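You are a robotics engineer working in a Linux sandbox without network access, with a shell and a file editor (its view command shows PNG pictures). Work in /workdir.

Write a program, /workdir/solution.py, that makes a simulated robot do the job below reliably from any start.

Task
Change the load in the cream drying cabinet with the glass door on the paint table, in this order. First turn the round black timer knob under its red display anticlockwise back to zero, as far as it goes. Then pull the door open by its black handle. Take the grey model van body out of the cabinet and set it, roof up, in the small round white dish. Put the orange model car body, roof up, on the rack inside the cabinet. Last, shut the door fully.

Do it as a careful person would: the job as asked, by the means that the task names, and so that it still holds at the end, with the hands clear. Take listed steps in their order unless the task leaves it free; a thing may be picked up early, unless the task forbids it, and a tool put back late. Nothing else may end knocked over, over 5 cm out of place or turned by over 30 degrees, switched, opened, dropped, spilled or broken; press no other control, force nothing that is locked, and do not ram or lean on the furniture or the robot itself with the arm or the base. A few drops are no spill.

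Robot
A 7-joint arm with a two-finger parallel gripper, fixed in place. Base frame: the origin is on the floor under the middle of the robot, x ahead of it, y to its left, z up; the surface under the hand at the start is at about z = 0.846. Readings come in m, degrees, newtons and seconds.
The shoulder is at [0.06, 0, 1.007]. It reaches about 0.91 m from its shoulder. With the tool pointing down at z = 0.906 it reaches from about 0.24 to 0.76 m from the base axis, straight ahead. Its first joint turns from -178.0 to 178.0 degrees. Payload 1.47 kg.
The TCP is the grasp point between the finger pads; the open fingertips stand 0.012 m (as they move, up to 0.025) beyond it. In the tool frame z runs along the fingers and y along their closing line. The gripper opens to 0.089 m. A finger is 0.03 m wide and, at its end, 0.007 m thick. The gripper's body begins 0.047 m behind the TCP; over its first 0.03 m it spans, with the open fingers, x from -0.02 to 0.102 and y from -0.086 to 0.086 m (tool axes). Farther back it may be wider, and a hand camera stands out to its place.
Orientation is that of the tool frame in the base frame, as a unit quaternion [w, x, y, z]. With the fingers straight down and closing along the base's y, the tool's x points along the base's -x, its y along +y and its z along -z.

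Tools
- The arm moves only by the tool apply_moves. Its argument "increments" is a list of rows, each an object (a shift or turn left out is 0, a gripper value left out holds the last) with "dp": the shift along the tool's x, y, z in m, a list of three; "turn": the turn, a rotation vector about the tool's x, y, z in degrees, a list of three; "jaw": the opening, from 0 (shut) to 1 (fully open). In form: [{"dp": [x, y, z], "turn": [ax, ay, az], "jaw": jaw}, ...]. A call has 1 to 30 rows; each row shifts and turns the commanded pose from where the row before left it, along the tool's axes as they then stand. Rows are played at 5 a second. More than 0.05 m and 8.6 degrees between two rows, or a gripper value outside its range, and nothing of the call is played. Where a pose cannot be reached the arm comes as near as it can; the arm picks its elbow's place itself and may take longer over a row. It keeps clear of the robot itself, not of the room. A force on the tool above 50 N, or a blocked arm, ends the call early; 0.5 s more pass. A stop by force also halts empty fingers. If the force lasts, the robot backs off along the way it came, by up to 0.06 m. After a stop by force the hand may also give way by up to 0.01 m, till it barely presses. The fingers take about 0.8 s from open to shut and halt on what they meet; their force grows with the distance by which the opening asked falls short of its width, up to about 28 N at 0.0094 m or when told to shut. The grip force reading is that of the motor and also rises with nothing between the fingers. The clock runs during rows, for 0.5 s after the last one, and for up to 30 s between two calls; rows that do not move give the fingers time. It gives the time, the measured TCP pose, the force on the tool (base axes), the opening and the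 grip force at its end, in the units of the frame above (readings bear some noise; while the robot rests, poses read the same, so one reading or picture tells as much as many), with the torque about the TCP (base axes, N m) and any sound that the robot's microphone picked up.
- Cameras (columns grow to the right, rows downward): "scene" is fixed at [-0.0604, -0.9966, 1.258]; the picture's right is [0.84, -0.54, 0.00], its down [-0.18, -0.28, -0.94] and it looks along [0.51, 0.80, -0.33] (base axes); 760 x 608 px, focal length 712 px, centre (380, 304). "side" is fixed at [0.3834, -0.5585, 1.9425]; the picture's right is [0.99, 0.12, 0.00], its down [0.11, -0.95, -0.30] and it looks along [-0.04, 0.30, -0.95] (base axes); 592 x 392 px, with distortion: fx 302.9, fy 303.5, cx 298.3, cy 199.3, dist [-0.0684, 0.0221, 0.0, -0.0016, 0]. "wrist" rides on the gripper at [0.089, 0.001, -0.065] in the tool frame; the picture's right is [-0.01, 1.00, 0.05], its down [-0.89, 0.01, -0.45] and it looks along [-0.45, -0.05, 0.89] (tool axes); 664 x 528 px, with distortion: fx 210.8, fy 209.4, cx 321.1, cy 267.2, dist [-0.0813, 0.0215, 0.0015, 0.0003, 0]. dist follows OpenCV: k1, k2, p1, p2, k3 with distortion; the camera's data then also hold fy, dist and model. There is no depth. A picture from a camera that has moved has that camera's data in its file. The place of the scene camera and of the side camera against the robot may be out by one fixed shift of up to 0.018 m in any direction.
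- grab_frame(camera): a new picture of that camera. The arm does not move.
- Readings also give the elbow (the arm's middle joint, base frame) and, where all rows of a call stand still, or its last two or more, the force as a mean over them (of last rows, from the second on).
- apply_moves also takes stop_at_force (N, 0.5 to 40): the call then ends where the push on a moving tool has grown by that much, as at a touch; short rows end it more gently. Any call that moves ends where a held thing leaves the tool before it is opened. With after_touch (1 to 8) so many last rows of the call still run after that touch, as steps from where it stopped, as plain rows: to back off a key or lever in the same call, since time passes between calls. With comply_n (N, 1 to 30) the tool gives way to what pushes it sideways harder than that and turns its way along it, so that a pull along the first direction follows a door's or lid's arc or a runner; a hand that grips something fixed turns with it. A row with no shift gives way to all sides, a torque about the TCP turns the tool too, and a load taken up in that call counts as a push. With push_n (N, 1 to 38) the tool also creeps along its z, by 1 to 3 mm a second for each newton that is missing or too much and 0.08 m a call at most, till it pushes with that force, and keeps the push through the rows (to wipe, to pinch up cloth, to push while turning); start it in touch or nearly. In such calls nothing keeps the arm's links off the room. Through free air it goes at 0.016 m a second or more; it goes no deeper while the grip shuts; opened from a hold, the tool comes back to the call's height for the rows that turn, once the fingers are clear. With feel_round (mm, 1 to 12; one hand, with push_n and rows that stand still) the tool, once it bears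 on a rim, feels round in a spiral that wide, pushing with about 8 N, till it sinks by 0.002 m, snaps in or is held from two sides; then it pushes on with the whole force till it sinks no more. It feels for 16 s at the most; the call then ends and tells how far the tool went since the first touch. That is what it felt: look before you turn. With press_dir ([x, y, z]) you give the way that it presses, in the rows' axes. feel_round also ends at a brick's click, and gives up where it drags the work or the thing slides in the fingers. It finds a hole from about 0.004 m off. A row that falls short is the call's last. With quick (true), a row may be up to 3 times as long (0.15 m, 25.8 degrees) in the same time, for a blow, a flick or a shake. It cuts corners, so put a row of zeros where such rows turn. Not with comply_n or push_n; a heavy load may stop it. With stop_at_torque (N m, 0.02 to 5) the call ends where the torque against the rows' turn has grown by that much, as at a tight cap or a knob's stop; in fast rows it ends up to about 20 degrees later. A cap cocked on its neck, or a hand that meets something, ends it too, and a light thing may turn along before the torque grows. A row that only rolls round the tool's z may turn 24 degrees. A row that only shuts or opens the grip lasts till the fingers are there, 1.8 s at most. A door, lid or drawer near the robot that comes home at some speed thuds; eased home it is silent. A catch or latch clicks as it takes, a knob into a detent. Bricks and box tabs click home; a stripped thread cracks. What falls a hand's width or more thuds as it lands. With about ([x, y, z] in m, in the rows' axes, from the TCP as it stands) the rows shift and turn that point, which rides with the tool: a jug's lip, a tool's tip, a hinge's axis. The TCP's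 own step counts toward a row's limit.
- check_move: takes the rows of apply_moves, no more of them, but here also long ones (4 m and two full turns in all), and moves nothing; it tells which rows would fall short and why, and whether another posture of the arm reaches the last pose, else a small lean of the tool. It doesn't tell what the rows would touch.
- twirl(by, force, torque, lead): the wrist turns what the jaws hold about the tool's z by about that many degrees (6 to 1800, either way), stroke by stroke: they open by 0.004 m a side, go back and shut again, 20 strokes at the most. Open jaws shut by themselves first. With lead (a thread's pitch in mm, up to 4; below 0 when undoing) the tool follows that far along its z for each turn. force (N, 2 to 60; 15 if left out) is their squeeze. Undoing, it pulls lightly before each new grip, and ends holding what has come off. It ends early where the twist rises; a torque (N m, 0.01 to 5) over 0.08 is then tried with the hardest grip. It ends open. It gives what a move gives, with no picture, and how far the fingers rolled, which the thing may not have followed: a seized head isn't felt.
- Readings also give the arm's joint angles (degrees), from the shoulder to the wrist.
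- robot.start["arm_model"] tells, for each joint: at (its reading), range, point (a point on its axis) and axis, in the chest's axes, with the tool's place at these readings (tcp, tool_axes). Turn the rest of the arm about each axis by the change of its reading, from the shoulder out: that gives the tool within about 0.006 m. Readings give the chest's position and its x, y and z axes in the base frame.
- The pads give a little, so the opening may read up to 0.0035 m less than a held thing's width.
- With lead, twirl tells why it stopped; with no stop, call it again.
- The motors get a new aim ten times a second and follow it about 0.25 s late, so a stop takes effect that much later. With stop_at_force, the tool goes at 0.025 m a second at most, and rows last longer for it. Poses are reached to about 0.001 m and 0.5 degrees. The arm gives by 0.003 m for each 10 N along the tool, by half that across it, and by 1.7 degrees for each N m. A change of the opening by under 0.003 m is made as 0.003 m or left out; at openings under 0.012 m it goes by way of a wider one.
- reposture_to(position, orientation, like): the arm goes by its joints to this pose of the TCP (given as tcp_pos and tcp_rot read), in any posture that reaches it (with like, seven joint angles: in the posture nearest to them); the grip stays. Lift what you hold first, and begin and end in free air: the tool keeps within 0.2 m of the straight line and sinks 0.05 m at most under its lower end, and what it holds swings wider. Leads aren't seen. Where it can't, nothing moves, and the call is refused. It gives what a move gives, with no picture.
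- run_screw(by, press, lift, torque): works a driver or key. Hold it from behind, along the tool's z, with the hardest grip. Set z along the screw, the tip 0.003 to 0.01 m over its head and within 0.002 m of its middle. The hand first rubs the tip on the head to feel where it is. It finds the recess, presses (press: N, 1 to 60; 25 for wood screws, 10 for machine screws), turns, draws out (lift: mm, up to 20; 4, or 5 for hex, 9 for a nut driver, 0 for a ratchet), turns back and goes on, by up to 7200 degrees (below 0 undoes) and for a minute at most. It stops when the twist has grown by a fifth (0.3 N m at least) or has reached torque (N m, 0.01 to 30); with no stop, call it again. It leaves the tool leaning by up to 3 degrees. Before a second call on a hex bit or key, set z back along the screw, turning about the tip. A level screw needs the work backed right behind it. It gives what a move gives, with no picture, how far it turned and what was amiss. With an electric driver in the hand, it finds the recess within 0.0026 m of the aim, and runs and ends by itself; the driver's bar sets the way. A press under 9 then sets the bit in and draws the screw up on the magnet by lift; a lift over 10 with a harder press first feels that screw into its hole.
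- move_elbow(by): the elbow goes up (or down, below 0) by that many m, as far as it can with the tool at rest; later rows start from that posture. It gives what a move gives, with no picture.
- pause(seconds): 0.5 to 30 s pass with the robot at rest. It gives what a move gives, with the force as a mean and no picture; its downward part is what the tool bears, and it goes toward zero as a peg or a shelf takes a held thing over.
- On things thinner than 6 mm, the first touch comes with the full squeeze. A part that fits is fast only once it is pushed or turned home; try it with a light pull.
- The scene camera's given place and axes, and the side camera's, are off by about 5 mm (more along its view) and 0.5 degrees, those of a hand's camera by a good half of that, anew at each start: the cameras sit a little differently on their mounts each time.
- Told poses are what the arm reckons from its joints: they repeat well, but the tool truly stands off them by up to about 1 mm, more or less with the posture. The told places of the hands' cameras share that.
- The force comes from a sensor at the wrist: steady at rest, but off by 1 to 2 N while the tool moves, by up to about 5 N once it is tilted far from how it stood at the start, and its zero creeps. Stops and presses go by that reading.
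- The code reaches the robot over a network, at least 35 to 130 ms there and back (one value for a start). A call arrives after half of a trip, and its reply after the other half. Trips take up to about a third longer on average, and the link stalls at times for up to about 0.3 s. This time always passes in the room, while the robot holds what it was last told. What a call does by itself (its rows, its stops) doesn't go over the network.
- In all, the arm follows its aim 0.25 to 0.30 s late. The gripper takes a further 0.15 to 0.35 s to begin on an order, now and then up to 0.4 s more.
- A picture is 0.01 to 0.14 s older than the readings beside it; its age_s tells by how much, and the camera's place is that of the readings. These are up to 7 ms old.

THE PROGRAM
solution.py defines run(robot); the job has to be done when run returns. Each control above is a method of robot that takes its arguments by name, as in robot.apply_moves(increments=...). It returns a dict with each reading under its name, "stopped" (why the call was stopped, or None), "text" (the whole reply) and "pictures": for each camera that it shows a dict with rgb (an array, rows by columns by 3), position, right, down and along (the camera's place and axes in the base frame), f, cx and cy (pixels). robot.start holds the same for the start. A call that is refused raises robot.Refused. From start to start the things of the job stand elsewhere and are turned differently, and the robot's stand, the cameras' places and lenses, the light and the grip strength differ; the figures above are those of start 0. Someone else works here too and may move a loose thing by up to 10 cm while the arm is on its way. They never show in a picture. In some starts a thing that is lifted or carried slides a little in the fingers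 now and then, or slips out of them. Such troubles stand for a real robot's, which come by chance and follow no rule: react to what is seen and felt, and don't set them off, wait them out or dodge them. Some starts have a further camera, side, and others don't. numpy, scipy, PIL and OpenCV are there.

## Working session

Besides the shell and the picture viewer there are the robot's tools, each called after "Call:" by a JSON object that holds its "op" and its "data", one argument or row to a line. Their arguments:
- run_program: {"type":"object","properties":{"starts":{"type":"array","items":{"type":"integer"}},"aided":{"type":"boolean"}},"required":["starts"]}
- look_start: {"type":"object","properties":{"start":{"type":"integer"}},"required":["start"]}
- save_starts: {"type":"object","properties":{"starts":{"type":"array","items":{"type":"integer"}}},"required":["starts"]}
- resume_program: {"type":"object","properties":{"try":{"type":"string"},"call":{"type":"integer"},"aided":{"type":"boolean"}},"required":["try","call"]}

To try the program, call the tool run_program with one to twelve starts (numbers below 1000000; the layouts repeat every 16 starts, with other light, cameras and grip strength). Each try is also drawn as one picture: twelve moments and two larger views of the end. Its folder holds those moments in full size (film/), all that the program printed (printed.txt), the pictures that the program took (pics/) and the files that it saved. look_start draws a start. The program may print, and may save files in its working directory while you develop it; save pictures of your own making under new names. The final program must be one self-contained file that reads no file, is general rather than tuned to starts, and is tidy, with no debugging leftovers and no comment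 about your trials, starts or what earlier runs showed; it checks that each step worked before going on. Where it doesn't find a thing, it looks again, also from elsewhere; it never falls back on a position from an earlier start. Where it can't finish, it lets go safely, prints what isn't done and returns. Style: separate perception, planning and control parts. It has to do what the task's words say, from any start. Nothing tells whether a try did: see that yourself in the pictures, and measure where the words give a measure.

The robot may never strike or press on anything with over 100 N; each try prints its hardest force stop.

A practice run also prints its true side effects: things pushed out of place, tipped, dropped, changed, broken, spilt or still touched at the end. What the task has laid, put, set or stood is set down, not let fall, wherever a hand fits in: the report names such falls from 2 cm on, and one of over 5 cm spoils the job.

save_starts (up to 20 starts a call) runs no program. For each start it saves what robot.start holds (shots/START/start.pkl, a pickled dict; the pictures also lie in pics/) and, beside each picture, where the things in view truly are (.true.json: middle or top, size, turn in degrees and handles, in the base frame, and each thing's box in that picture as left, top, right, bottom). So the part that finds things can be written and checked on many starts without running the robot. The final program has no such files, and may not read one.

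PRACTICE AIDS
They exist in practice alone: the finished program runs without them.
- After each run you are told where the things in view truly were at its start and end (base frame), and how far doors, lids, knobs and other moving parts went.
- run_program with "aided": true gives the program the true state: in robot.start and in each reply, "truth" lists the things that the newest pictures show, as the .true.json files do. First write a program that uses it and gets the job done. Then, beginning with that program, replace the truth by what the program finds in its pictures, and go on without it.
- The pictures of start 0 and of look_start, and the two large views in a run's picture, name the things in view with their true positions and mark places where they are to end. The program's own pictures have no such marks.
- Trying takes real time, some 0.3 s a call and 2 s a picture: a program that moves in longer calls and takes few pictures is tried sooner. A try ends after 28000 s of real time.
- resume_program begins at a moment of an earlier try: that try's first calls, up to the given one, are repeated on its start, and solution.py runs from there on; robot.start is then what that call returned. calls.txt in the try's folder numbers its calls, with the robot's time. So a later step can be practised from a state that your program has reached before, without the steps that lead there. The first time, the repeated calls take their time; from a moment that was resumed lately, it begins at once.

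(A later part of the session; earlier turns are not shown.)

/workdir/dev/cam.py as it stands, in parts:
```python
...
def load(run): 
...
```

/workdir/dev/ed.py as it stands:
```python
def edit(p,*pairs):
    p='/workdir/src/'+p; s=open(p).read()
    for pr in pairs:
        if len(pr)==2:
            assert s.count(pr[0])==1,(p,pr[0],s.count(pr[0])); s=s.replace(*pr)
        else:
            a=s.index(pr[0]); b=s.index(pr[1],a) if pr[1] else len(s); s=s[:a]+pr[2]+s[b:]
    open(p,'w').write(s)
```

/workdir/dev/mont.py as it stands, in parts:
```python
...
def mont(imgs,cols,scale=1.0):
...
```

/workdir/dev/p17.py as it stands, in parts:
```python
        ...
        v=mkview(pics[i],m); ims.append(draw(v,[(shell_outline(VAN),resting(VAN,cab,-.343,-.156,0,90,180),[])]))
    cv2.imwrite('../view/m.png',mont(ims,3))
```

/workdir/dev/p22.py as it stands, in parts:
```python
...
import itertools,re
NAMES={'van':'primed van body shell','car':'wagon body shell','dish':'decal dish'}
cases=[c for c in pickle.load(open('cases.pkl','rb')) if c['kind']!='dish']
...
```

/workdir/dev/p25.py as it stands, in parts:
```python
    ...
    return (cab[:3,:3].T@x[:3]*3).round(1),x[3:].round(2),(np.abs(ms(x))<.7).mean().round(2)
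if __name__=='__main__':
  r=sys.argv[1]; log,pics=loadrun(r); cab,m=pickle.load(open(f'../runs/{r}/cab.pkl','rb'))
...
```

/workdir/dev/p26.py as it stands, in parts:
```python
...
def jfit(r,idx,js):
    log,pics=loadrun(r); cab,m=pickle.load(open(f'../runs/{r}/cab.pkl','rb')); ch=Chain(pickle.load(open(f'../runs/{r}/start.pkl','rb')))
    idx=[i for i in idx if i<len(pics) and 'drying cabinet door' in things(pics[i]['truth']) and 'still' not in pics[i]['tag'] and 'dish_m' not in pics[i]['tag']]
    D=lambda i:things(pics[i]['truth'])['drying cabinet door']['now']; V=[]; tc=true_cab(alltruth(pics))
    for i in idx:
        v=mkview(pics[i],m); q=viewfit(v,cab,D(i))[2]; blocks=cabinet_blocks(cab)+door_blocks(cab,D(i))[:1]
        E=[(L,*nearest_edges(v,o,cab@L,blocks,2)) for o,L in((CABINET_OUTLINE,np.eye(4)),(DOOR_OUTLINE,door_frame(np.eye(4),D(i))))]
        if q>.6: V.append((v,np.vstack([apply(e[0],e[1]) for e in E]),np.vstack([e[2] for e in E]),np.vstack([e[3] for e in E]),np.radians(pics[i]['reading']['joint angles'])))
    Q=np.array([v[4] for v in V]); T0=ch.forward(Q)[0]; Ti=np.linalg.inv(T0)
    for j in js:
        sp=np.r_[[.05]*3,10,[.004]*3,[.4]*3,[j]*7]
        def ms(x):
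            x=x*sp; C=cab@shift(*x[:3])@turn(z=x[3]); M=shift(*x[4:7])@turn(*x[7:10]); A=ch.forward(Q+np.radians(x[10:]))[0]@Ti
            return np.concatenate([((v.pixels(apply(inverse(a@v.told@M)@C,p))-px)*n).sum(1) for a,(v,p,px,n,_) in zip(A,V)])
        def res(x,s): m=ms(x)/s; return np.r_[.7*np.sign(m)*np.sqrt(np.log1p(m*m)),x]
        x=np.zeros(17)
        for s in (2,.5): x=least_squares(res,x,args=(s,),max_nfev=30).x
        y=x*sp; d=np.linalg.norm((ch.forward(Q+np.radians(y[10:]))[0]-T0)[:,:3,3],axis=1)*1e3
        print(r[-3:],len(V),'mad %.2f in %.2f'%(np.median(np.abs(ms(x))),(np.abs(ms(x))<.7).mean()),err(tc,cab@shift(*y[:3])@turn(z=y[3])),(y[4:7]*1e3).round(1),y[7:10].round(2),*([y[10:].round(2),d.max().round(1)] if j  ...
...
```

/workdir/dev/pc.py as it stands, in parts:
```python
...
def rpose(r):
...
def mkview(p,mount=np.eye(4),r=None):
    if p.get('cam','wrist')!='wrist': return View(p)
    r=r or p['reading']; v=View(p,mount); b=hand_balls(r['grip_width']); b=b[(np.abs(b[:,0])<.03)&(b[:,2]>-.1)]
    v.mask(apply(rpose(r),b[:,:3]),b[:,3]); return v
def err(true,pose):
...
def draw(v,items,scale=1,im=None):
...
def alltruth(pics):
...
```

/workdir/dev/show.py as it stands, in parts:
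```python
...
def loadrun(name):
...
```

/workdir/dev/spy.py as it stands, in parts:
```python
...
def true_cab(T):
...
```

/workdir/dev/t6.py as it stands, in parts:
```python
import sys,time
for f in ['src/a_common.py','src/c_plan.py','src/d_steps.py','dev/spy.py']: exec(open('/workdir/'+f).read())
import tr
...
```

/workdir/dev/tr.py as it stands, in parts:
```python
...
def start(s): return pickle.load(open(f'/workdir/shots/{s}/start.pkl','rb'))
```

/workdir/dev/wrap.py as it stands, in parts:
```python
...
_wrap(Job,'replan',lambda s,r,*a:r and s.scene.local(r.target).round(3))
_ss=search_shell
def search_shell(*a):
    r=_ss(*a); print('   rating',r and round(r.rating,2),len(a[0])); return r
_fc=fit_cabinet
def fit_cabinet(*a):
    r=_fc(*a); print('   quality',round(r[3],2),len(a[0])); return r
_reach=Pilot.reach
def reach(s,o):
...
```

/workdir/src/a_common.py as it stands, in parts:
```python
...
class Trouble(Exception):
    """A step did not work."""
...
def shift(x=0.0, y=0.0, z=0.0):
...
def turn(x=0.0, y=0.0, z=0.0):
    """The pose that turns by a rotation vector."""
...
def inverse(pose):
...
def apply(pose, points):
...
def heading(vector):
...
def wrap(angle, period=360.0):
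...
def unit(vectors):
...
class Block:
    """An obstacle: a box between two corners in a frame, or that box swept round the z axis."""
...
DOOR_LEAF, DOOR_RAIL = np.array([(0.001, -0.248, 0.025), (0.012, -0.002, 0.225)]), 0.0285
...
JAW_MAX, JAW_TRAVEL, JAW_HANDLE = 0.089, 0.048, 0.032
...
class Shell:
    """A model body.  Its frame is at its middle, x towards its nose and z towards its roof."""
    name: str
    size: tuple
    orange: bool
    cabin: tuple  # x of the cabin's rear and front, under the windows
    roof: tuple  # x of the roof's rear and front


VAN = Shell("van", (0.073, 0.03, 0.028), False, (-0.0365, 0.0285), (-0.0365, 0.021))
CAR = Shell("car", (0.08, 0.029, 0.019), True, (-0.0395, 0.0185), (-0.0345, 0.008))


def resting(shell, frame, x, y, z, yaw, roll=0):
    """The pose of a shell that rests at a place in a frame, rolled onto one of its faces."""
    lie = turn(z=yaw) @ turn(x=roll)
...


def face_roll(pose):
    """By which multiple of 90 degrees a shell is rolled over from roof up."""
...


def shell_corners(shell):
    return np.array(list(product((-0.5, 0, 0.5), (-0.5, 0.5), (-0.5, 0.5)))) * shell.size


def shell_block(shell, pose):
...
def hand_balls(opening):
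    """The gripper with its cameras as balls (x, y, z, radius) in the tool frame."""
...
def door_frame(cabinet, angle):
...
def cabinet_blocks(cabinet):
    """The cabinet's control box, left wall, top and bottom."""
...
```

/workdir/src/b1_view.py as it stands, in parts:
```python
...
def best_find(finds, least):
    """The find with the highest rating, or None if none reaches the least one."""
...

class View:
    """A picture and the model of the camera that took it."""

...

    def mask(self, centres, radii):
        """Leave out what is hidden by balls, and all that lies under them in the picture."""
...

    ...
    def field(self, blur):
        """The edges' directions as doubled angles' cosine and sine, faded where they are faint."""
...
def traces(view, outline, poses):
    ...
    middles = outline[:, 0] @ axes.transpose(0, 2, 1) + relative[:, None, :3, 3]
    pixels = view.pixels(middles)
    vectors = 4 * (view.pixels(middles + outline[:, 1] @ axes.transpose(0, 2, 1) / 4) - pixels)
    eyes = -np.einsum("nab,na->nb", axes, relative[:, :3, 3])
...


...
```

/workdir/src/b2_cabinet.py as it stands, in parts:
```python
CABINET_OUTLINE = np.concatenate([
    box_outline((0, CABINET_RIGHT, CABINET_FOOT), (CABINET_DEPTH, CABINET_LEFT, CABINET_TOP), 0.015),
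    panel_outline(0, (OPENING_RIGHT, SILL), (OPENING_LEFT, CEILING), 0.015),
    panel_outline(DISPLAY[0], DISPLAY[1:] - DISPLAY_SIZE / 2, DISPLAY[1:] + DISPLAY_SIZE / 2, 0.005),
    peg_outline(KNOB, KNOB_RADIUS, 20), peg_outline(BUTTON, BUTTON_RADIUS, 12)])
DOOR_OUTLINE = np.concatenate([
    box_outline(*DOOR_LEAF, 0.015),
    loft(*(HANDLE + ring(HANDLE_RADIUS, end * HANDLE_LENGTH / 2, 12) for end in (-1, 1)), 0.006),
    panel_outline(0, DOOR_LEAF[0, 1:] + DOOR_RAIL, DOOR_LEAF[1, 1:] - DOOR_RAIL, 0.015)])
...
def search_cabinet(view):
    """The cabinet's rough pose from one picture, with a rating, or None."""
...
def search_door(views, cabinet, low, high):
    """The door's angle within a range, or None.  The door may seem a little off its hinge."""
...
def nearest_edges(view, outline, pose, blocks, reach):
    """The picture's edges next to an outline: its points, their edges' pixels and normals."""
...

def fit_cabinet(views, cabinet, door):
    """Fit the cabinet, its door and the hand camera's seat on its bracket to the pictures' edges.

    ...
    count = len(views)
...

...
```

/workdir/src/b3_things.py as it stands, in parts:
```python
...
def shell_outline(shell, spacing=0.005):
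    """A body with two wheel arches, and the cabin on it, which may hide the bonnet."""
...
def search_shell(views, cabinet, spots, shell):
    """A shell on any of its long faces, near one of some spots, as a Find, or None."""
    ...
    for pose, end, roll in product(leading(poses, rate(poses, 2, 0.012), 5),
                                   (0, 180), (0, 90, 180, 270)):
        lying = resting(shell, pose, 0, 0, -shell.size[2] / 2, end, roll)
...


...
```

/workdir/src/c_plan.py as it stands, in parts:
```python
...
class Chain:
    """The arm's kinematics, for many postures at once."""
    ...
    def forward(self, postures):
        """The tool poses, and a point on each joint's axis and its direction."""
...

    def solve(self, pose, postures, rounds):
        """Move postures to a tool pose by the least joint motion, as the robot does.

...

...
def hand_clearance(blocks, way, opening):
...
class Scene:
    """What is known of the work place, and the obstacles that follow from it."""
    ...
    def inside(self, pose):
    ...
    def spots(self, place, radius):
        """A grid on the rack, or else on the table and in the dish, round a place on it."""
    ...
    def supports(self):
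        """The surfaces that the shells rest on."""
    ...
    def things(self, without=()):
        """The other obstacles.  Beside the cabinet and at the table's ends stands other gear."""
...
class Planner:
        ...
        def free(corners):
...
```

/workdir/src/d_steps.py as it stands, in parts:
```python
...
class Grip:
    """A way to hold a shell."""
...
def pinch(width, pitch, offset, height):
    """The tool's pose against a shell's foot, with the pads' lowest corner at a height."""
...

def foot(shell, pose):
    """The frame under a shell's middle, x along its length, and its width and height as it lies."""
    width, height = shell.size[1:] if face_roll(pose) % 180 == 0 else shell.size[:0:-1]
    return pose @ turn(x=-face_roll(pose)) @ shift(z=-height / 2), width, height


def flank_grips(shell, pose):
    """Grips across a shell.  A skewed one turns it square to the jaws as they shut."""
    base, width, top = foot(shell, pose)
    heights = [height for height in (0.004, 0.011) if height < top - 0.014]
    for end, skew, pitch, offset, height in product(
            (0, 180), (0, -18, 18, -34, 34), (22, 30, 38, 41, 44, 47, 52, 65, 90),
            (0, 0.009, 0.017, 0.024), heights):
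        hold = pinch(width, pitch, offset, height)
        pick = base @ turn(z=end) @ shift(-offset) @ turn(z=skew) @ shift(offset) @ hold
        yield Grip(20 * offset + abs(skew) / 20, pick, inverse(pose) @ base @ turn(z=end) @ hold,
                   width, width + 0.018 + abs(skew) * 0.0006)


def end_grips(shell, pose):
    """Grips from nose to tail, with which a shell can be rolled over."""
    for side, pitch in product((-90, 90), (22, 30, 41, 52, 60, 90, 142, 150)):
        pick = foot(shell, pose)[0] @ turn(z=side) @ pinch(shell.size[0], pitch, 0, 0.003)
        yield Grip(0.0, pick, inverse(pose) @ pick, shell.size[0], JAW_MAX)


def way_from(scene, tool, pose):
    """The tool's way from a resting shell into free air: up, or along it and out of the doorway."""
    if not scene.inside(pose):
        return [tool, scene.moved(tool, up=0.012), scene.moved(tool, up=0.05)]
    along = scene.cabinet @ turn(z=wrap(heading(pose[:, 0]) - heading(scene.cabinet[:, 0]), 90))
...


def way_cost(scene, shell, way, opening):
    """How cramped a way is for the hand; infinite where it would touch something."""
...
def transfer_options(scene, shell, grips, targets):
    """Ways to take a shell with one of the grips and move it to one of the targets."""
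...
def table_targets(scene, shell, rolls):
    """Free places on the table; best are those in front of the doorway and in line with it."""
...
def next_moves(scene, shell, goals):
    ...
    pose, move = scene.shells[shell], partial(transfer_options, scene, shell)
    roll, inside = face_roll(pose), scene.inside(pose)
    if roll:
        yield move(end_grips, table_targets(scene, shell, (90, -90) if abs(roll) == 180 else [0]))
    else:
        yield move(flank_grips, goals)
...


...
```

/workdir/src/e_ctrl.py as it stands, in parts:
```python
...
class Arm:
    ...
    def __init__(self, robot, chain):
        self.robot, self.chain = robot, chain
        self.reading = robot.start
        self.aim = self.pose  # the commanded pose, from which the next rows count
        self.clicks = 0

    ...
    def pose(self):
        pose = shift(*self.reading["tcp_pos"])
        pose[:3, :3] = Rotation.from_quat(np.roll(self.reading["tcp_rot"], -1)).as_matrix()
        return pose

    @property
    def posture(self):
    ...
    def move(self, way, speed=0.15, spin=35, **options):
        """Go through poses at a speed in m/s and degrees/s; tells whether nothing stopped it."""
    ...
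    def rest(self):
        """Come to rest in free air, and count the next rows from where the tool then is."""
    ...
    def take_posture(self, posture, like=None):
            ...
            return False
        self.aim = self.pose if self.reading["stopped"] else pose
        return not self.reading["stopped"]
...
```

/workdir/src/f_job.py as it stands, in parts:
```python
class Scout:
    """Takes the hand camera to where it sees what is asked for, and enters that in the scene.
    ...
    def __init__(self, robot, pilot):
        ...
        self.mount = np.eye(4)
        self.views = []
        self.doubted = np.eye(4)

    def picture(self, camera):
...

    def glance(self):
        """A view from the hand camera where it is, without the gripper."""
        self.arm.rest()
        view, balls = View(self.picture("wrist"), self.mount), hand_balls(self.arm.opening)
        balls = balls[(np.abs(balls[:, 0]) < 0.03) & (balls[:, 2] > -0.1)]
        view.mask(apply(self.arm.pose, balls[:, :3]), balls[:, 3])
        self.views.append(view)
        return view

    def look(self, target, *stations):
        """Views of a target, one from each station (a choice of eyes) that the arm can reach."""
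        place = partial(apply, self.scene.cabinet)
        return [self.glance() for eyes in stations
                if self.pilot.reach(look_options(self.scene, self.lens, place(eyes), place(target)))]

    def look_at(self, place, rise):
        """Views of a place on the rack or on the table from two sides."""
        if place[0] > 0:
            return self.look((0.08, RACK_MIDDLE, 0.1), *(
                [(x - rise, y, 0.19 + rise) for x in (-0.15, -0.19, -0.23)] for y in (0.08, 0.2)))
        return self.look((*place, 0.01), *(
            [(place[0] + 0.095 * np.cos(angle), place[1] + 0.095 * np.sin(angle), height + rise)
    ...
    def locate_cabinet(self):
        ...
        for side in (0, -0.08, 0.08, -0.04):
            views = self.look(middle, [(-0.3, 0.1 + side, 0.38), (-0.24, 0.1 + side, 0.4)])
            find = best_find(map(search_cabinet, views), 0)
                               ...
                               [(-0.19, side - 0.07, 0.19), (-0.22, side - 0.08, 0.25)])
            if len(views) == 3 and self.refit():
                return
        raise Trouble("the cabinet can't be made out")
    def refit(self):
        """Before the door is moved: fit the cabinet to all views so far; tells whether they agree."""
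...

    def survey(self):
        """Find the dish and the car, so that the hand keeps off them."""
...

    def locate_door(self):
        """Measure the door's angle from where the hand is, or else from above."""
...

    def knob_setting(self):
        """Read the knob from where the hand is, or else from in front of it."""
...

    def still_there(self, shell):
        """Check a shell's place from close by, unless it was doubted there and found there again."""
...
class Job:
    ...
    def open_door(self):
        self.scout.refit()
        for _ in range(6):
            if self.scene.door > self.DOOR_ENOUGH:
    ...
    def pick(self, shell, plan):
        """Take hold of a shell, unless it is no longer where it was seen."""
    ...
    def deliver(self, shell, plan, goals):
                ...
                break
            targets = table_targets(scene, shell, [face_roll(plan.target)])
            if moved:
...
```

```bash
cd /workdir/dev && export OMP_NUM_THREADS=1 && cp -r ../src ../src_bak1 && python - <<'E'
from ed import edit
edit('b2_cabinet.py',('def fit_cabinet(',None,'''def robust_fit(misses, values, spread, scale):
    """The values that make most misses small against a scale, and that are small against their spread."""
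    def residuals(shares):
        miss = misses(shares * spread) / scale
        return np.r_[0.7 * np.sign(miss) * np.sqrt(np.log1p(miss ** 2)), shares]

    return least_squares(residuals, values / spread, max_nfev=8, ftol=1e-4).x * spread


@dataclass
class Edges:
    """Points of the cabinet, each with a pixel on the picture's edge through it and its normal."""
    points: np.ndarray
    pixels: np.ndarray
    normals: np.ndarray

    def misses(self, lens, pose):
        """By how many pixels the points miss their edges, at a pose in the camera's frame."""
        return ((lens.pixels(apply(pose, self.points)) - self.pixels) * self.normals).sum(axis=1)


def trace_cabinet(view, cabinet, door):
    """The Edges of the cabinet and its door near where they are expected, or None."""
    def placed(values):
        body = view.pose @ shift(*values[:3]) @ turn(*values[3:6]) @ inverse(view.pose) @ cabinet
        return body, door_frame(body, door + values[6])

    def misses(values):
        return np.concatenate([Edges(*part).misses(view.lens, inverse(view.pose) @ pose)
                               for part, pose in zip(parts, placed(values))])

    values, hits = np.zeros(7), []
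    for reach in (10, 7, 5, 3, 2, 2):
        body, leaf = placed(values)
        blocks = cabinet_blocks(body) + [Block(leaf, *DOOR_LEAF)]
        parts = [nearest_edges(view, CABINET_OUTLINE, body, blocks, reach),
                 nearest_edges(view, DOOR_OUTLINE, leaf, blocks, reach)]
        values = robust_fit(misses, values, np.r_[[0.003] * 3, 1, 1, 1, 2], reach / 4)
        hits.append(np.abs(misses(values)) < 0.7)
    parts[1][0][:] = apply(door_frame(np.eye(4), door + values[6]), parts[1][0])
    return Edges(*map(np.vstack, zip(*parts))) if hits[-1].sum() > max(len(hits[0]) / 2, 60) else None


class Calibration:
    """The cabinet's pose, the hand camera's seat on its bracket and the zero errors of the arm's
    joints, fitted to the cabinet's edges in all of the hand camera's pictures."""

    SPREAD = np.r_[[0.05] * 3, 10, 0.002, 0.003, 0.004, [0.3] * 3, np.radians([0.03] * 7)]

    def __init__(self, chain, guess):
        self.chain, self.guess = chain, guess
        self.values = np.zeros(len(self.SPREAD))
        self.sightings = []

    def unpack(self, values):
        return (self.guess @ shift(*values[:3]) @ turn(z=values[3]),
                shift(*values[4:7]) @ turn(*values[7:10]), values[10:])

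    def add(self, view, posture, edges):
        """Fit anew with one more picture; gives the cabinet, the seat and the zero errors."""
        self.sightings.append((view.told, posture, edges))
        cameras, postures, traced = zip(*self.sightings)

        def misses(values):
            cabinet, mount, errors = self.unpack(values)
            poses = inverse(self.chain.deviation(np.array(postures), errors) @ cameras @ mount)
            return np.concatenate([edges.misses(view.lens, pose @ cabinet)
                                   for edges, pose in zip(traced, poses)])

        for scale in (2, 0.5):
            self.values = robust_fit(misses, self.values, self.SPREAD, scale)
        return self.unpack(self.values)


'''))
edit('b1_view.py',('class View:','    def mask(','''class Lens:
    """Relates directions in a camera's frame to pixels."""

    def __init__(self, picture):
        self.focal = np.array([picture["f"], picture.get("fy", picture["f"])])
        self.centre = np.array([picture["cx"], picture["cy"]]) - 0.5
        self.distortion = np.asarray(picture.get("dist", np.zeros(5)), float)

    def pixels(self, points):
        """The pixels of points; far outside the picture for those beyond its field."""
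        depth = np.maximum(points[..., 2], 1e-4)
        x, y = points[..., 0] / depth, points[..., 1] / depth
        k1, k2, p1, p2, k3 = self.distortion
        r = np.minimum(x * x + y * y, 6)
        gain = 1 + r * (k1 + r * (k2 + r * k3)) + 2 * np.clip(p1 * y + p2 * x, -0.1, 0.1)
        return np.stack([x * gain + p2 * r, y * gain + p1 * r], axis=-1) * self.focal + self.centre

    def direction(self, pixel):
        flat = cv2.undistortPointsIter(((pixel - self.centre) / self.focal).reshape(1, 1, 2),
                                       np.eye(3), self.distortion, None, None, (3, 50, 1e-9))
        return unit(np.append(flat, 1))


class View:
    """A picture and the model of the camera that took it."""

    def __init__(self, picture):
        self.rgb = np.asarray(picture["rgb"], np.float32)
        self.lens = Lens(picture)
        self.told = shift(*picture["position"])
        self.told[:3, :3] = Rotation.from_matrix(
            np.c_[picture["right"], picture["down"], picture["along"]]).as_matrix()
        self.pose = self.told
        self.free = np.zeros(self.rgb.shape[:2], np.float32)
        self.free[3:-3, 3:-3] = 1
        self.fields = {}

    @property
    def eye(self):
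        return self.pose[:3, 3]

    def project(self, points):
        return self.lens.pixels((points - self.eye) @ self.pose[:3, :3])

    def ray(self, pixel):
        return self.pose[:3, :3] @ self.lens.direction(pixel)

'''),
('pixels = view.pixels(middles)','pixels = view.lens.pixels(middles)'),
('4 * (view.pixels(middles','4 * (view.lens.pixels(middles'))
edit('c_plan.py',('    def solve(','''    def deviation(self, postures, errors):
        """What takes the tool's reckoned poses to its true ones, given the joints' zero errors."""
        return self.forward(postures + errors)[0] @ inverse(self.forward(postures)[0])

    def solve('''))
s=open('pc.py').read().replace("v=View(p,mount);","v=View(p); v.pose=v.told@mount;"); open('pc.py','w').write(s)
E
cat > p27.py <<'E'
from pc import *
np.set_printoptions(linewidth=250,suppress=True)
def replay(r,js=None,pert=np.eye(4),upto=999,verbose=False):
    log,pics=loadrun(r); ch=Chain(pickle.load(open(f'../runs/{r}/start.pkl','rb'))); m,e=np.eye(4),np.zeros(7); cal=None; H={}; door=0
    for i,p in list(enumerate(pics))[3:upto]:
        v=mkview(p); v.told=v.told@pert; q=np.radians(p['reading']['joint angles']); v.pose=ch.deviation(q[None],e)[0]@v.told@m
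        if p['truth']: door=things(p['truth']).get('drying cabinet door',{}).get('now',door)
        else: door=p['door']
        if cal is None:
            cab=search_cabinet(v).pose; cal=Calibration(ch,cab); door=search_door([v],cab,-2,110)
            if js is not None: cal.SPREAD=np.r_[cal.SPREAD[:10],np.radians([js]*7)]
        E=trace_cabinet(v,cab,door)
        if E: pre=np.median(np.abs(E.misses(v.lens,inverse(v.pose)@cab))); cab,m,e=cal.add(v,q,E)
        H[i]=(cab,m,e,E and pre,ch.deviation(q[None],e)[0]@v.told@m)
    return pics,ch,H
if __name__=='__main__':
  for r in sys.argv[1:]:
    out=[]
    for js in (.2,.03,.015,1e-4):
        t=time.time(); pics,ch,H=replay(r,js,upto=42); t=time.time()-t; tc=true_cab(alltruth(pics)); last=H[max(H)]
        if not out: ref=last; print(r,''.join('-' if h[3] is None else str(min(9,int(h[3]*2))) for h in H.values()),'%.1fs/view'%(t/len(H)))
        loc=lambda h,i:(inverse(h[0])@ch.deviation(np.radians([pics[i]['reading']['joint angles']]),h[2])[0]@rpose(pics[i]['reading']))[:3,3]
        out=[np.linalg.norm(loc(H[i],i)-loc(ref,i))*1e3 for i in H if pics[i]['tag'].split('/')[-1] in('still_there','knob_setting','locate_door')]
        print('   ',js,err(tc,H[5][0]),err(tc,H[13][0]),err(tc,last[0]),np.round(out[:12:2],1))
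E
(python p27.py 015_start212 014_start212 015_start215 015_start219 > o0.txt & python p27.py 015_start222 015_start223 013_start108 014_start211 > o1.txt; wait); cat o0.txt o1.txt
```

```text
015_start212 11210000200-10-011-01001001100001000--1 0.2s/view
    0.2 [ 0.2  0.3  0.3 -0.2] [-0.8  0.3  0.6 -0.1] [-0.6  0.4  0.6 -0.1] [0.2 0.5 0.2 0.1 0.1 0.1]
    0.03 [ 1.   0.4 -0.5 -0.6] [-0.7  0.3  0.4 -0.1] [-0.6  0.4  0.6 -0.1] [0.6 0.7 0.2 0.1 0.1 0. ]
    0.015 [ 0.8  0.1 -0.9 -0.8] [-0.4  0.3  0.1 -0.1] [-0.6  0.4  0.6 -0.1] [1.6 1.1 1.  0.4 0.3 0.2]
    0.0001 [ 0.9 -0.3 -0.8 -0.9] [ 0.8 -1.7  0.5 -0.4] [-0.3 -0.9  1.6 -0.7] [2.6 2.4 3.4 2.8 3.1 2.9]
014_start212 122110111000000000010000000000 0.2s/view
    0.2 [-0.2  0.2  0.3 -0.2] [-0.5  0.6  0.6  0. ] [-0.6  0.6  0.7 -0. ] [0.1 0.4 0.1 0.2 0.3 0.3]
    0.03 [ 0.8  0.4 -0.6 -0.5] [-0.1  0.2  0.5  0. ] [-0.4  0.4  0.6  0. ] [1.1 0.9 0.4 0.3 0.3 0.3]
    0.015 [ 0.4  0.1 -0.9 -0.8] [ 0.1 -0.1  0.5  0.1] [-0.3  0.2  0.6  0.1] [2.2 1.9 0.7 0.6 0.5 0.5]
    0.0001 [ 0.4 -0.3 -0.9 -0.8] [ 1.3 -1.2  0.8  0.3] [-2.1 -1.6  0.5 -0.1] [3.  3.6 2.7 2.7 2.7 2.4]
015_start215 101000012010-1-0-1-011--0-100010-0--1-0 0.1s/view
    0.2 [-1.6 -1.1  0.6 -0.5] [-0.9 -0.4 -0.2 -0.3] [-0.7 -0.3 -0.3 -0.3] [0.2 0.2 0.4 0.3 0.1]
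    0.03 [-0.9 -0.6  1.1 -0.4] [-0.9 -0.4 -0.2 -0.3] [-0.7 -0.3 -0.3 -0.3] [0.2 0.2 0.4 0.3 0.1]
    0.015 [-0.8 -0.5  1.2 -0.4] [-0.9 -0.4 -0.2 -0.2] [-0.7 -0.3 -0.3 -0.3] [0.2 0.2 0.4 0.3 0.1]
    0.0001 [-0.8 -0.5  1.2 -0.4] [-0.8 -0.4 -0.3 -0.2] [-0.8 -0.4 -0.4 -0.3] [0.2 0.2 0.3 0.2 0.1]
015_start219 112010101101-0-01-------001-01-000 0.1s/view
    0.2 [-1.3  0.6  1.4 -0.2] [-0.5  0.5 -0.1  0. ] [-0.9  0.1  0.1 -0.1] [0.9 0.4 0.4 0.1 0.1 0.1]
    0.03 [-1.1  0.2  0.6 -0.2] [-0.6  0.3 -0.1 -0. ] [-0.9  0.1  0.1 -0.1] [0.6 0.4 0.3 0.1 0.1 0.1]
    0.015 [-0.9  0.1  0.4 -0.1] [-0.6  0.2 -0.1 -0. ] [-0.9  0.1  0.1 -0.1] [0.5 0.4 0.3 0.1 0.1 0.1]
    0.0001 [-0.7 -0.   0.3 -0.1] [-0.8  0.1 -0.  -0.1] [-0.8  0.1  0.  -0. ] [0.3 0.4 0.2 0.2 0.2 0.2]
015_start222 10101210000010-1----011-00-000 0.2s/view
    0.2 [-3.5 -0.8  3.8 -0.3] [-1.  -0.5 -0.3 -0.3] [-0.9  0.1  0.3 -0.2] [0.5 0.5 0.2 0.1 0.1 0. ]
    0.03 [-1.8 -0.4  1.9 -0.3] [-1.  -0.3 -0.1 -0.3] [-0.9  0.1  0.3 -0.2] [0.4 0.3 0.1 0.1 0.1 0. ]
    0.015 [-1.4 -0.2  1.4 -0.3] [-1.1 -0.1  0.1 -0.2] [-0.9  0.1  0.3 -0.2] [0.5 0.1 0.1 0.1 0.1 0.1]
    0.0001 [-1.2 -0.   1.1 -0.2] [-1.1  0.1  0.5 -0.2] [-1.1  0.2  0.5 -0.2] [0.5 0.2 0.3 0.2 0.3 0.3]
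015_start223 111001210111-0-0--01-0---1---0-0---0-0- 0.1s/view
    0.2 [-0.9 -0.9  0.7 -0. ] [-0.6  0.5 -0.1  0. ] [-0.2  0.5  0.  -0. ] [0.3 0.2 0.2 0.2 0.1 0.1]
    0.03 [-0.4 -0.4  0.1  0.1] [-0.5  0.4 -0.1 -0. ] [-0.2  0.4 -0.  -0. ] [0.5 0.3 0.2 0.2 0.  0. ]
    0.015 [-0.2 -0.3 -0.2  0.1] [-0.5  0.2 -0.2 -0. ] [-0.2  0.3 -0.1 -0. ] [0.6 0.4 0.1 0.2 0.1 0.1]
    0.0001 [-0.1 -0.2 -0.3  0.1] [-0.4 -0.1 -0.4 -0.1] [-0.1  0.  -0.4 -0. ] [0.8 0.6 0.2 0.3 0.4 0.2]
013_start108 111001110001101-00-00-01--00-00--00-00- 0.1s/view
    0.2 [-0.7  0.4  0.5 -0.2] [-0.9  0.7  0.7 -0. ] [-0.9  0.4  0.8 -0. ] [0.6 0.2 0.3 0.1 0.1 0. ]
    0.03 [-1.3  0.6  1.4 -0. ] [-1.   0.7  0.7 -0. ] [-0.9  0.4  0.8 -0. ] [0.7 0.4 0.3 0.1 0.1 0. ]
    0.015 [-1.2  0.7  1.4  0. ] [-1.1  0.7  0.7 -0. ] [-0.9  0.4  0.8 -0. ] [0.9 0.6 0.4 0.2 0.1 0.1]
    0.0001 [-1.1  0.8  1.5  0. ] [-1.5  0.8  0.5 -0.1] [-1.6  0.3  1.  -0. ] [1.  0.6 0.7 0.6 0.6 0.7]
014_start211 119111001110---00-0----111-00-000 0.1s/view
    0.2 [-0.5  0.6 -0.1 -0.2] [-0.8  0.2 -0.  -0.1] [-0.7  0.3  0.1 -0.1] [0.1 0.3 0.1 0.1 0.1 0.1]
    0.03 [-0.7  0.3 -0.2 -0.2] [-0.8  0.2 -0.  -0.1] [-0.7  0.3  0.1 -0.1] [0.2 0.3 0.1 0.1 0.1 0.1]
    0.015 [-0.7  0.3 -0.2 -0.2] [-0.8  0.2  0.  -0.1] [-0.7  0.3  0.1 -0.1] [0.2 0.3 0.1 0.1 0.1 0.1]
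    0.0001 [-0.7  0.2 -0.2 -0.2] [-0.7  0.3  0.1 -0.1] [-0.7  0.3  0.1 -0.1] [0.2 0.3 0.1 0.3 0.2 0.1]
```

```bash
cd /workdir/dev && export OMP_NUM_THREADS=1 && python - <<'E'
from ed import edit
edit('b2_cabinet.py',('[0.03] * 7','[0.05] * 7'))
edit('e_ctrl.py',('''        self.reading = robot.start
''','''        self.reading = robot.start
        self.zero_errors = np.zeros(7)
'''),
('''    @property
    def pose(self):''','''    @property
    def deviation(self):
        return self.chain.deviation(self.posture[None], self.zero_errors)[0]

    @property
    def pose(self):'''),
('''-1)).as_matrix()
        return pose
''','''-1)).as_matrix()
        return self.deviation @ pose
'''),
('self.aim = self.pose if self.reading["stopped"] else pose','self.aim = self.pose if self.reading["stopped"] else self.deviation @ pose'))
edit('f_job.py',('''        self.views = []
''','''        self.calibration = None
'''),
('    def glance(self):','    def look(self','''    def glance(self):
        """A view from the hand camera where it is, without the gripper."""
        arm = self.arm
        arm.rest()
        view, balls = View(self.picture("wrist")), hand_balls(arm.opening)
        view.pose = arm.deviation @ view.told @ self.mount
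        balls = balls[(np.abs(balls[:, 0]) < 0.03) & (balls[:, 2] > -0.1)]
        view.mask(apply(arm.pose, balls[:, :3]), balls[:, 3])
        if self.calibration:
            self.calibrate(view)
        return view

    def calibrate(self, view):
        """Learn from a new view, if it shows the cabinet."""
        arm, scene = self.arm, self.scene
        edges = trace_cabinet(view, scene.cabinet, scene.door)
        if edges:
            scene.cabinet, self.mount, arm.zero_errors = self.calibration.add(view, arm.posture, edges)
            arm.aim, view.pose = arm.pose, arm.deviation @ view.told @ self.mount

'''),
('''            views = self.look(middle, [(-0.3, 0.1 + side''','    def survey','''            self.calibration = None
            views = self.look(middle, [(-0.3, 0.1 + side, 0.38), (-0.24, 0.1 + side, 0.4)])
            find = best_find(map(search_cabinet, views), 0)
            if not find:
                continue
            scene.cabinet, scene.door = find.pose, search_door(views, find.pose, -2, 110) or 0.0
            self.calibration = Calibration(self.arm.chain, find.pose)
            self.calibrate(views[0])
            self.look(middle, [(-0.27, 0.22 + side, 0.22), (-0.3, 0.2 + side, 0.3)],
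                      [(-0.25, 0.05 + side, 0.24), (-0.27, 0.05 + side, 0.3)],
                      [(-0.19, side - 0.07, 0.19), (-0.22, side - 0.08, 0.25)])
            if len(self.calibration.sightings) >= 3:
                return
        raise Trouble("the cabinet can't be made out")

'''),
('''        self.refit()
''',''),
('''        self.scout.refit()
''',''))
E
cat > p28.py <<'E'
from p27 import *
rng=np.random.default_rng(1)
for r in sys.argv[1:]:
    for k in range(4):
        P=shift(*rng.normal(0,[.003,.003,.005]))@turn(*rng.normal(0,.3,3))
        pics,ch,H=replay(r,None,P,11); tc=true_cab(alltruth(pics))
        print(r[-3:],(H[10][1][:3,3]*1e3).round(),''.join('-' if h[3] is None else str(min(9,int(h[3]))) for h in H.values()),err(tc,H[5][0]),err(tc,H[10][0]))
E
(python p28.py 015_start212 015_start215 015_start219 > o0.txt & python p28.py 015_start222 013_start109 014_start211 > o1.txt; wait); cat o0.txt o1.txt
```

```text
212 [-1. -5. -2.] 01200000 [ 0.9  0.5 -0.1 -0.3] [-0.7  0.3  0.4 -0.2]
212 [ 1. -4. -2.] 00100000 [ 0.9  0.5 -0.  -0.3] [-0.7  0.3  0.4 -0.2]
212 [ 2. -2.  2.] 01200000 [ 0.9  0.4 -0.1 -0.3] [-0.7  0.3  0.4 -0.2]
212 [ 2. -2. -0.] 00100000 [ 1.4  0.5  0.1 -0.2] [-0.6  0.3  0.4 -0.2]
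215 [7. 4. 0.] 00200000 [-0.5 -0.8  0.8 -0.3] [-0.8 -0.4 -0.2 -0.4]
215 [-7.  2.  1.] 01100000 [-1.5 -0.4  0.4 -0.6] [-0.8 -0.4 -0.2 -0.4]
215 [ 0.  3. -1.] 00000000 [-1.2 -0.6  0.5 -0.5] [-0.8 -0.4 -0.2 -0.4]
215 [-1.  1. -0.] 00000000 [-1.1 -0.6  0.6 -0.5] [-0.8 -0.4 -0.2 -0.4]
219 [ 0. -2.  1.] 00000000 [-1.2  0.4  0.8 -0.2] [-0.7  0.  -0.3 -0.1]
219 [-1.  4. -2.] 00000000 [-1.1  0.5  0.5 -0.3] [-0.6  0.  -0.2 -0.1]
219 [ 2. -0.  8.] 02000000 [-1.3  0.3  0.8 -0.2] [-0.6  0.  -0.3 -0.1]
219 [ 1. -2. 11.] 02000000 [-1.4  0.4  0.8 -0.2] [-0.7  0.  -0.2 -0.1]
222 [-2. -6.  0.] 00200000 [-2.3 -0.8  2.6 -0.3] [-0.9 -0.3 -0.3 -0.2]
222 [ 1. -5.  0.] 00100000 [-2.4 -0.8  2.7 -0.3] [-0.9 -0.2 -0.3 -0.2]
222 [ 1. -3.  4.] 01000000 [-2.4 -0.9  2.7 -0.3] [-0.9 -0.3 -0.4 -0.2]
222 [ 1. -3.  2.] 00000000 [-2.2 -0.9  2.6 -0.3] [-0.9 -0.3 -0.4 -0.2]
109 [7. 3. 7.] 02500000 [-0.8 -0.1  0.4 -0.1] [-0.6 -0.1  0.3 -0.2]
109 [-8.  1.  8.] 03000000 [-2.1 -0.2 -0.2 -0.5] [-0.6 -0.1  0.3 -0.2]
109 [0. 2. 5.] 00200000 [-1.6 -0.3 -0.  -0.4] [-0.5 -0.2  0.3 -0.2]
109 [-1.  0.  6.] 01100000 [-1.5 -0.3  0.1 -0.3] [-0.6 -0.1  0.3 -0.2]
211 [-1. -2.  4.] 01200000 [-0.7  0.3 -0.2 -0.2] [-0.8  0.3 -0.  -0.2]
211 [-2.  4.  1.] 01000000 [-0.6  0.4 -0.3 -0.3] [-0.7  0.3 -0.1 -0.2]
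211 [ 0.  0. 10.] 01-10000 [-9.7  0.8  2.2 -0.3] [-0.9  0.3  0.1 -0.2]
211 [-0. -1. 13.] 03-20000 [-11.5   0.9   2.9  -0.2] [-1.   0.3  0.1 -0.2]
```

```bash
cd /workdir/dev && export OMP_NUM_THREADS=1; cat > p29.py <<'E'
from p27 import *
import os
NAMES={VAN:'primed van body shell',CAR:'wagon body shell'}
def load(r):
    f=f'../runs/{r}/H.pkl'
    if not os.path.exists(f): pickle.dump(replay(r)[2],open(f,'wb'))
    H=pickle.load(open(f,'rb')); pics=loadrun(r)[1]
    def view(i):
        v=mkview(pics[i]); v.pose=H[i][4]; return v
    return pics,H,view
def crop(v,p,items,s=4,h=190):
    c=(v.project(np.array(p))*s).astype(int); im=cv2.copyMakeBorder(draw(v,items,s),h,h,h,h,0)
    return im[c[1]:c[1]+2*h,c[0]:c[0]+2*h]
if __name__=='__main__':
    ims=[]
    for r,idx in (('015_start223',(27,28,33,34)),('015_start215',(27,28,29,30))):
        pics,H,view=load(r)
        for i in idx:
            t=things(pics[i]['truth']).get(NAMES[CAR]); print(t and (t,apply(inverse(H[i][0]),t['centre']).round(4)))
            if t: ims.append(crop(view(i),t['centre'],[]))
    cv2.imwrite('../view/m.png',mont(ims,4))
E
python p29.py | cut -c40-250 | uniq | awk 'NR%2==1'
```

```text
 [0.392, 0.26, 0.867], 'size': [0.08, 0.029, 0.019], 'yaw': 117.0, 'tilt': 119, 'foot_top_z': [0.85, 0.885]}, array([-0.1966,  0.0338,  0.013 ]))
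 [0.387, 0.256, 0.868], 'size': [0.08, 0.029, 0.019], 'yaw': 107.0, 'tilt': 90, 'foot_top_z': [0.854, 0.883]}, array([-0.2029,  0.0346,  0.014 ]))
 [0.602, 0.016, 0.869], 'size': [0.08, 0.029, 0.019], 'yaw': -14.0, 'tilt': 119, 'foot_top_z': [0.852, 0.886]}, array([-0.0738,  0.2042,  0.0133]))
```

View /workdir/view/m.png

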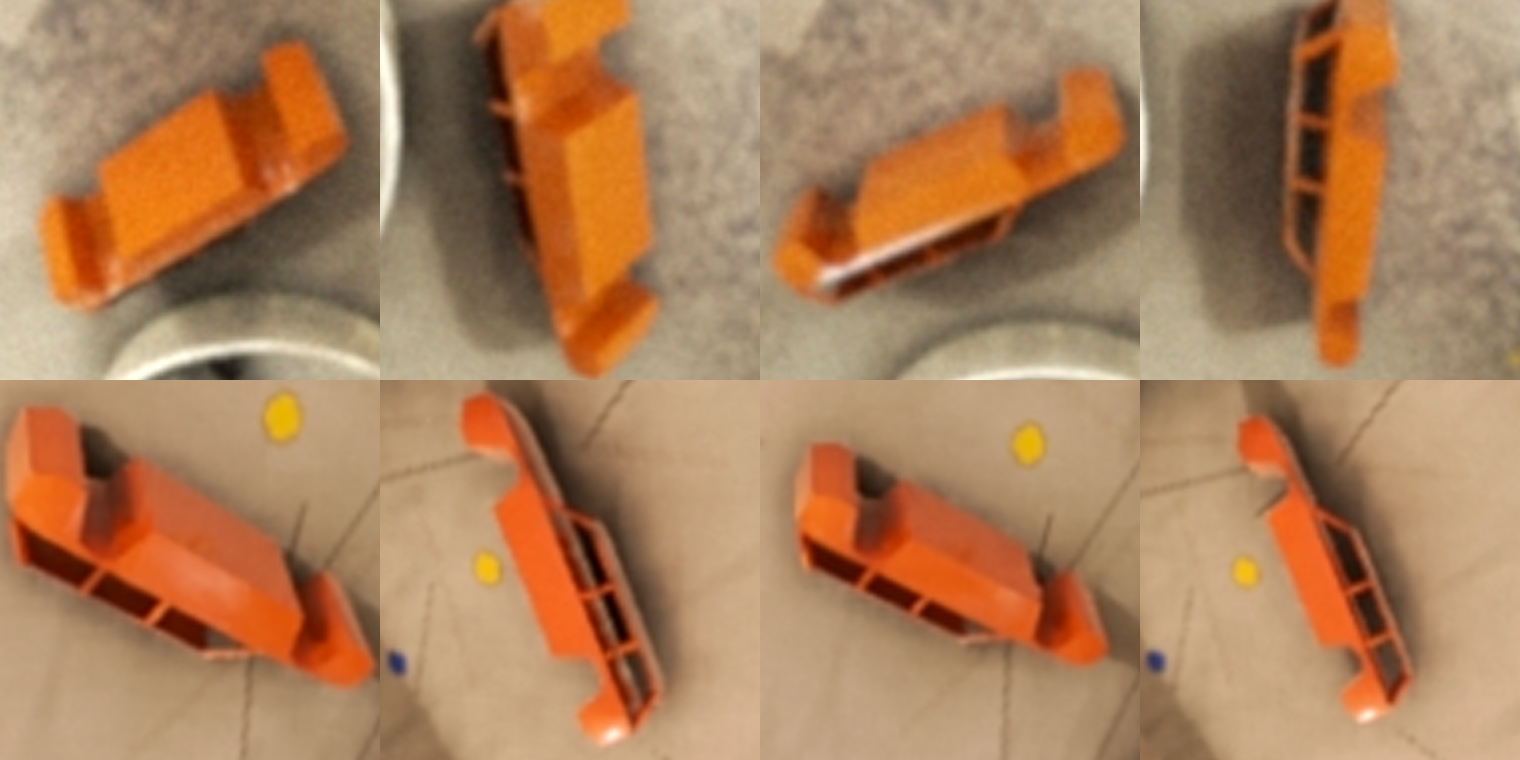

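```bash
cd /workdir/dev && export OMP_NUM_THREADS=1 && sed -n '60,72p' ../runs/015_start223/out.log | cut -c1-120; python - <<'E'
from p29 import *
sc=Scene(); sc.cabinet=shift(.6,-.1,.85); sc.door=92; sc.dish=sc.cabinet@shift(-.13,-.2)
p=sc.shells[CAR]=resting(CAR,sc.cabinet,-.15,.1,0,0,90)
for g in end_grips(CAR,p):
    w=way_from(sc,g.pick,p); print(round(np.degrees(np.arcsin(min(1,-g.pick[2,2])))),round(hand_clearance([shell_block(CAR,p)],w,g.opening),4),round(hand_clearance(sc.supports(),w,g.opening),4),round(way_cost(sc,CAR,w,g.opening),2),end=' | ')
print(len(transfer_options(sc,CAR,end_grips,table_targets(sc,CAR,[0]))))
E
```

```text
   rating 0.53 2
locate_shell p34 car [-0.201  0.034  0.014] yaw 61 roll 90 up 0.00 ERR [ 1.4 -1.7 -0.3] 0 tilt 90
   reach False 0 0s
PICK #190 car pitch 90 w 0.019 cost 0.00 to [-0.15   0.13   0.014]
still_there p35 True  [ 1.4 -1.7 -0.3] 0 tilt 90
still_there p36 True  [ 1.4 -1.7 -0.3] 0 tilt 90
pick p36 True
dish_moved p37 False
  #202 stopped in row 14: the force on the tool changed by as much as was ask  
set_down p37 True
   rating 0.58 2
locate_shell p39 car [-0.151  0.131  0.014] yaw -0 roll 90 up 0.00 ERR [-0.3 -0.3 -0.3] -0 tilt 90
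   reach False 0 0s
22 0.0025 -0.0531 inf | 30 0.0017 -0.0356 inf | 41 0.0015 -0.0136 inf | 52 0.0015 0.0062 0.0 | 60 0.0015 0.0063 0.0 | 90 0.0015 0.0054 0.0 | 38 0.0015 0.0057 0.0 | 30 0.0017 0.0052 0.0 | 22 0.0025 -0.0531 inf | 30 0.0017 -0.0356 inf | 41 0.0015 -0.0136 inf | 52 0.0015 0.0062 0.0 | 60 0.0015 0.0063 0.0 | 90 0.0015 0.0054 0.0 | 38 0.0015 0.0057 inf | 30 0.0017 0.0052 inf | 0
```

```bash
cd /workdir/dev && export OMP_NUM_THREADS=1 && python - <<'E'
from ed import edit
edit('a_common.py',('''    roof: tuple  # x of the roof's rear and front
''','''    roof: tuple  # x of the roof's rear and front
    lean: float  # the roll at which it lies on its side windows
'''),
('(-0.0365, 0.021))','(-0.0365, 0.021), 110)'),('(-0.0345, 0.008))','(-0.0345, 0.008), 119)'),
('def resting(','def shell_corners','''def section(shell, roll):
    """The corners of a shell's cross-section when it is rolled over: their y, and their z."""
    half = np.array([(0.5, -0.5), (0.5, 0.045), (0.34, 0.5)]) * shell.size[1:]
    return turn(x=roll)[1:3, 1:3] @ np.vstack([half, half * (-1, 1)]).T


def resting(shell, frame, x, y, z, yaw, roll=0):
    """The pose of a shell that rests at a place in a frame."""
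    return frame @ shift(x, y, z - section(shell, roll)[1].min()) @ turn(z=yaw) @ turn(x=roll)


def roll_of(pose, step=1):
    """By how much a shell is rolled over from roof up, rounded to a step."""
    return step * round(heading(pose[2, 2:0:-1]) / step)


'''))
edit('d_steps.py',('def foot(','def way_from','''def foot(shell, pose):
    """The frame under a shell's middle, x along its length, and its width and height as it lies."""
    across, up = section(shell, roll_of(pose))
    return pose @ turn(x=-roll_of(pose)) @ shift(z=up.min()), np.ptp(across), np.ptp(up)


def flank_grips(shell, pose):
    """Grips across a shell.  If it lies askew or leans, the jaws turn it square as they shut."""
    base, span, top = foot(shell, pose)
    square = resting(shell, np.eye(4), 0, 0, 0, 0, roll_of(pose, 90))
    width = foot(shell, square)[1]
    heights = [height for height in (0.004, 0.011) if height < top - 0.014]
    for end, skew, pitch, offset, height in product(
            (0, 180), (0, -18, 18, -34, 34), (22, 30, 38, 41, 44, 47, 52, 65, 90),
            (0, 0.009, 0.017, 0.024), heights):
        hold = pinch(width, pitch, offset, height)
        pick = base @ turn(z=end) @ shift(-offset) @ turn(z=skew) @ shift(offset) @ hold
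        yield Grip(20 * offset + abs(skew) / 20, pick, inverse(square) @ turn(z=end) @ hold,
                   width, span + 0.018 + abs(skew) * 0.0006)


def end_grips(shell, pose):
    """Grips from nose to tail, with which a shell can be rolled over."""
    for side, pitch, offset in product((-90, 90), (22, 35, 50, 60, 75, 90, 110, 125, 140),
                                       (0, -0.005, 0.005, -0.01, 0.01)):
        pick = foot(shell, pose)[0] @ turn(z=side) @ pinch(shell.size[0], pitch, offset, 0.003)
        yield Grip(50 * abs(offset), pick, inverse(pose) @ pick, shell.size[0], JAW_MAX)


'''),
('''    roll, inside = face_roll(pose), scene.inside(pose)
    if roll:
        yield move(end_grips, table_targets(scene, shell, (90, -90) if abs(roll) == 180 else [0]))
''','''    roll, inside = roll_of(pose, 90), scene.inside(pose)
    if roll:
        # From its roof it is rolled onto its side; from there so far that it settles upright.
        rolls = (shell.lean, -shell.lean) if abs(roll) == 180 else [np.copysign(32, roll)]
        yield move(end_grips, table_targets(scene, shell, rolls))
'''))
edit('f_job.py',('[face_roll(plan.target)]','[roll_of(plan.target)]'))
edit('b3_things.py',('(0, 180), (0, 90, 180, 270)):','(0, 180), (0, 90, -90, shell.lean, -shell.lean, 180)):'))
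s=open('wrap.py').read().replace('face_roll','roll_of')
a=s.index('_fc=fit_cabinet'); b=s.index('_reach=Pilot'); s=s[:a]+s[b:]
s=s.replace("_ss=search_shell","""_gl=Scout.glance
def glance(s):
    v=_gl(s); _R.pics[-1].update(door=s.scene.door,cab=s.scene.cabinet,pose=v.pose,dev=s.arm.deviation,state=pickle.dumps((s.scene.__dict__|{'shells':{k.name:p for k,p in s.scene.shells.items()}},s.mount,s.arm.zero_errors))); return v
Scout.glance=glance
_ss=search_shell""")
open('wrap.py','w').write(s)
E
cat > p30.py <<'E'
from p29 import *
import pc
_bf=best_find
def bf(f,l):
    global F; F=list(f); return _bf(F,-9)
pc.best_find=bf; ims=[]
for r,idx in (('015_start223',(28,32,34,39,44)),('015_start215',(28,30))):
    pics,H,view=load(r)
    for i in idx:
        t=things(pics[i]['truth'])[NAMES[CAR]]; sc=Scene(); sc.cabinet=cab=H[i][0]; loc=apply(inverse(cab),t['centre']); V=[view(i-1),view(i)]
        f=search_shell(V,cab,sc.spots(loc,.15),CAR); F.sort(key=lambda f:-f.rating)
        print(t['tilt'],list(dict.fromkeys((round(g.rating,2),roll_of(g.pose),round(wrap(heading(g.pose[:,0])-t['yaw'])),round(np.linalg.norm(g.pose[:3,3]-t['centre'])*1e3)) for g in F))[:5])
        if i in(28,34): ims+=[crop(v,t['centre'],[(shell_outline(CAR),f.pose,[])],4,230) for v in V]
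cv2.imwrite('../view/m.png',mont(ims,3))
E
python p30.py
```

```text
119 [(0.55, -119, -179, 1), (0.55, -119, -178, 1), (0.54, 119, 2, 1), (0.54, 119, 1, 1), (0.44, 0, -179, 5)]
119 [(0.58, 119, 2, 1), (0.58, 119, 2, 0), (0.57, -119, -177, 1), (0.57, -119, -178, 1), (0.43, 0, -179, 4)]
90 [(0.55, 90, 1, 2), (0.53, 90, 2, 2), (0.5, 90, -1, 1), (0.42, -90, -179, 1), (0.33, 90, -179, 4)]
90 [(0.59, 90, 0, 1), (0.59, 90, -1, 1), (0.57, 90, 1, 2), (0.51, -90, -177, 2), (0.51, -90, -177, 1)]
90 [(0.56, 90, 0, 1), (0.56, 90, 2, 1), (0.48, -90, -177, 1), (0.32, 119, 0, 6), (0.29, -119, -180, 6)]
119 [(0.53, 119, 0, 1), (0.52, 119, 0, 1), (0.43, -119, -180, 1), (0.33, 90, -1, 9), (0.21, 90, 18, 5)]
119 [(0.53, 119, 1, 1), (0.53, 119, 2, 0), (0.51, 119, 1, 2), (0.39, -119, -179, 2), (0.34, 90, 1, 9)]
```

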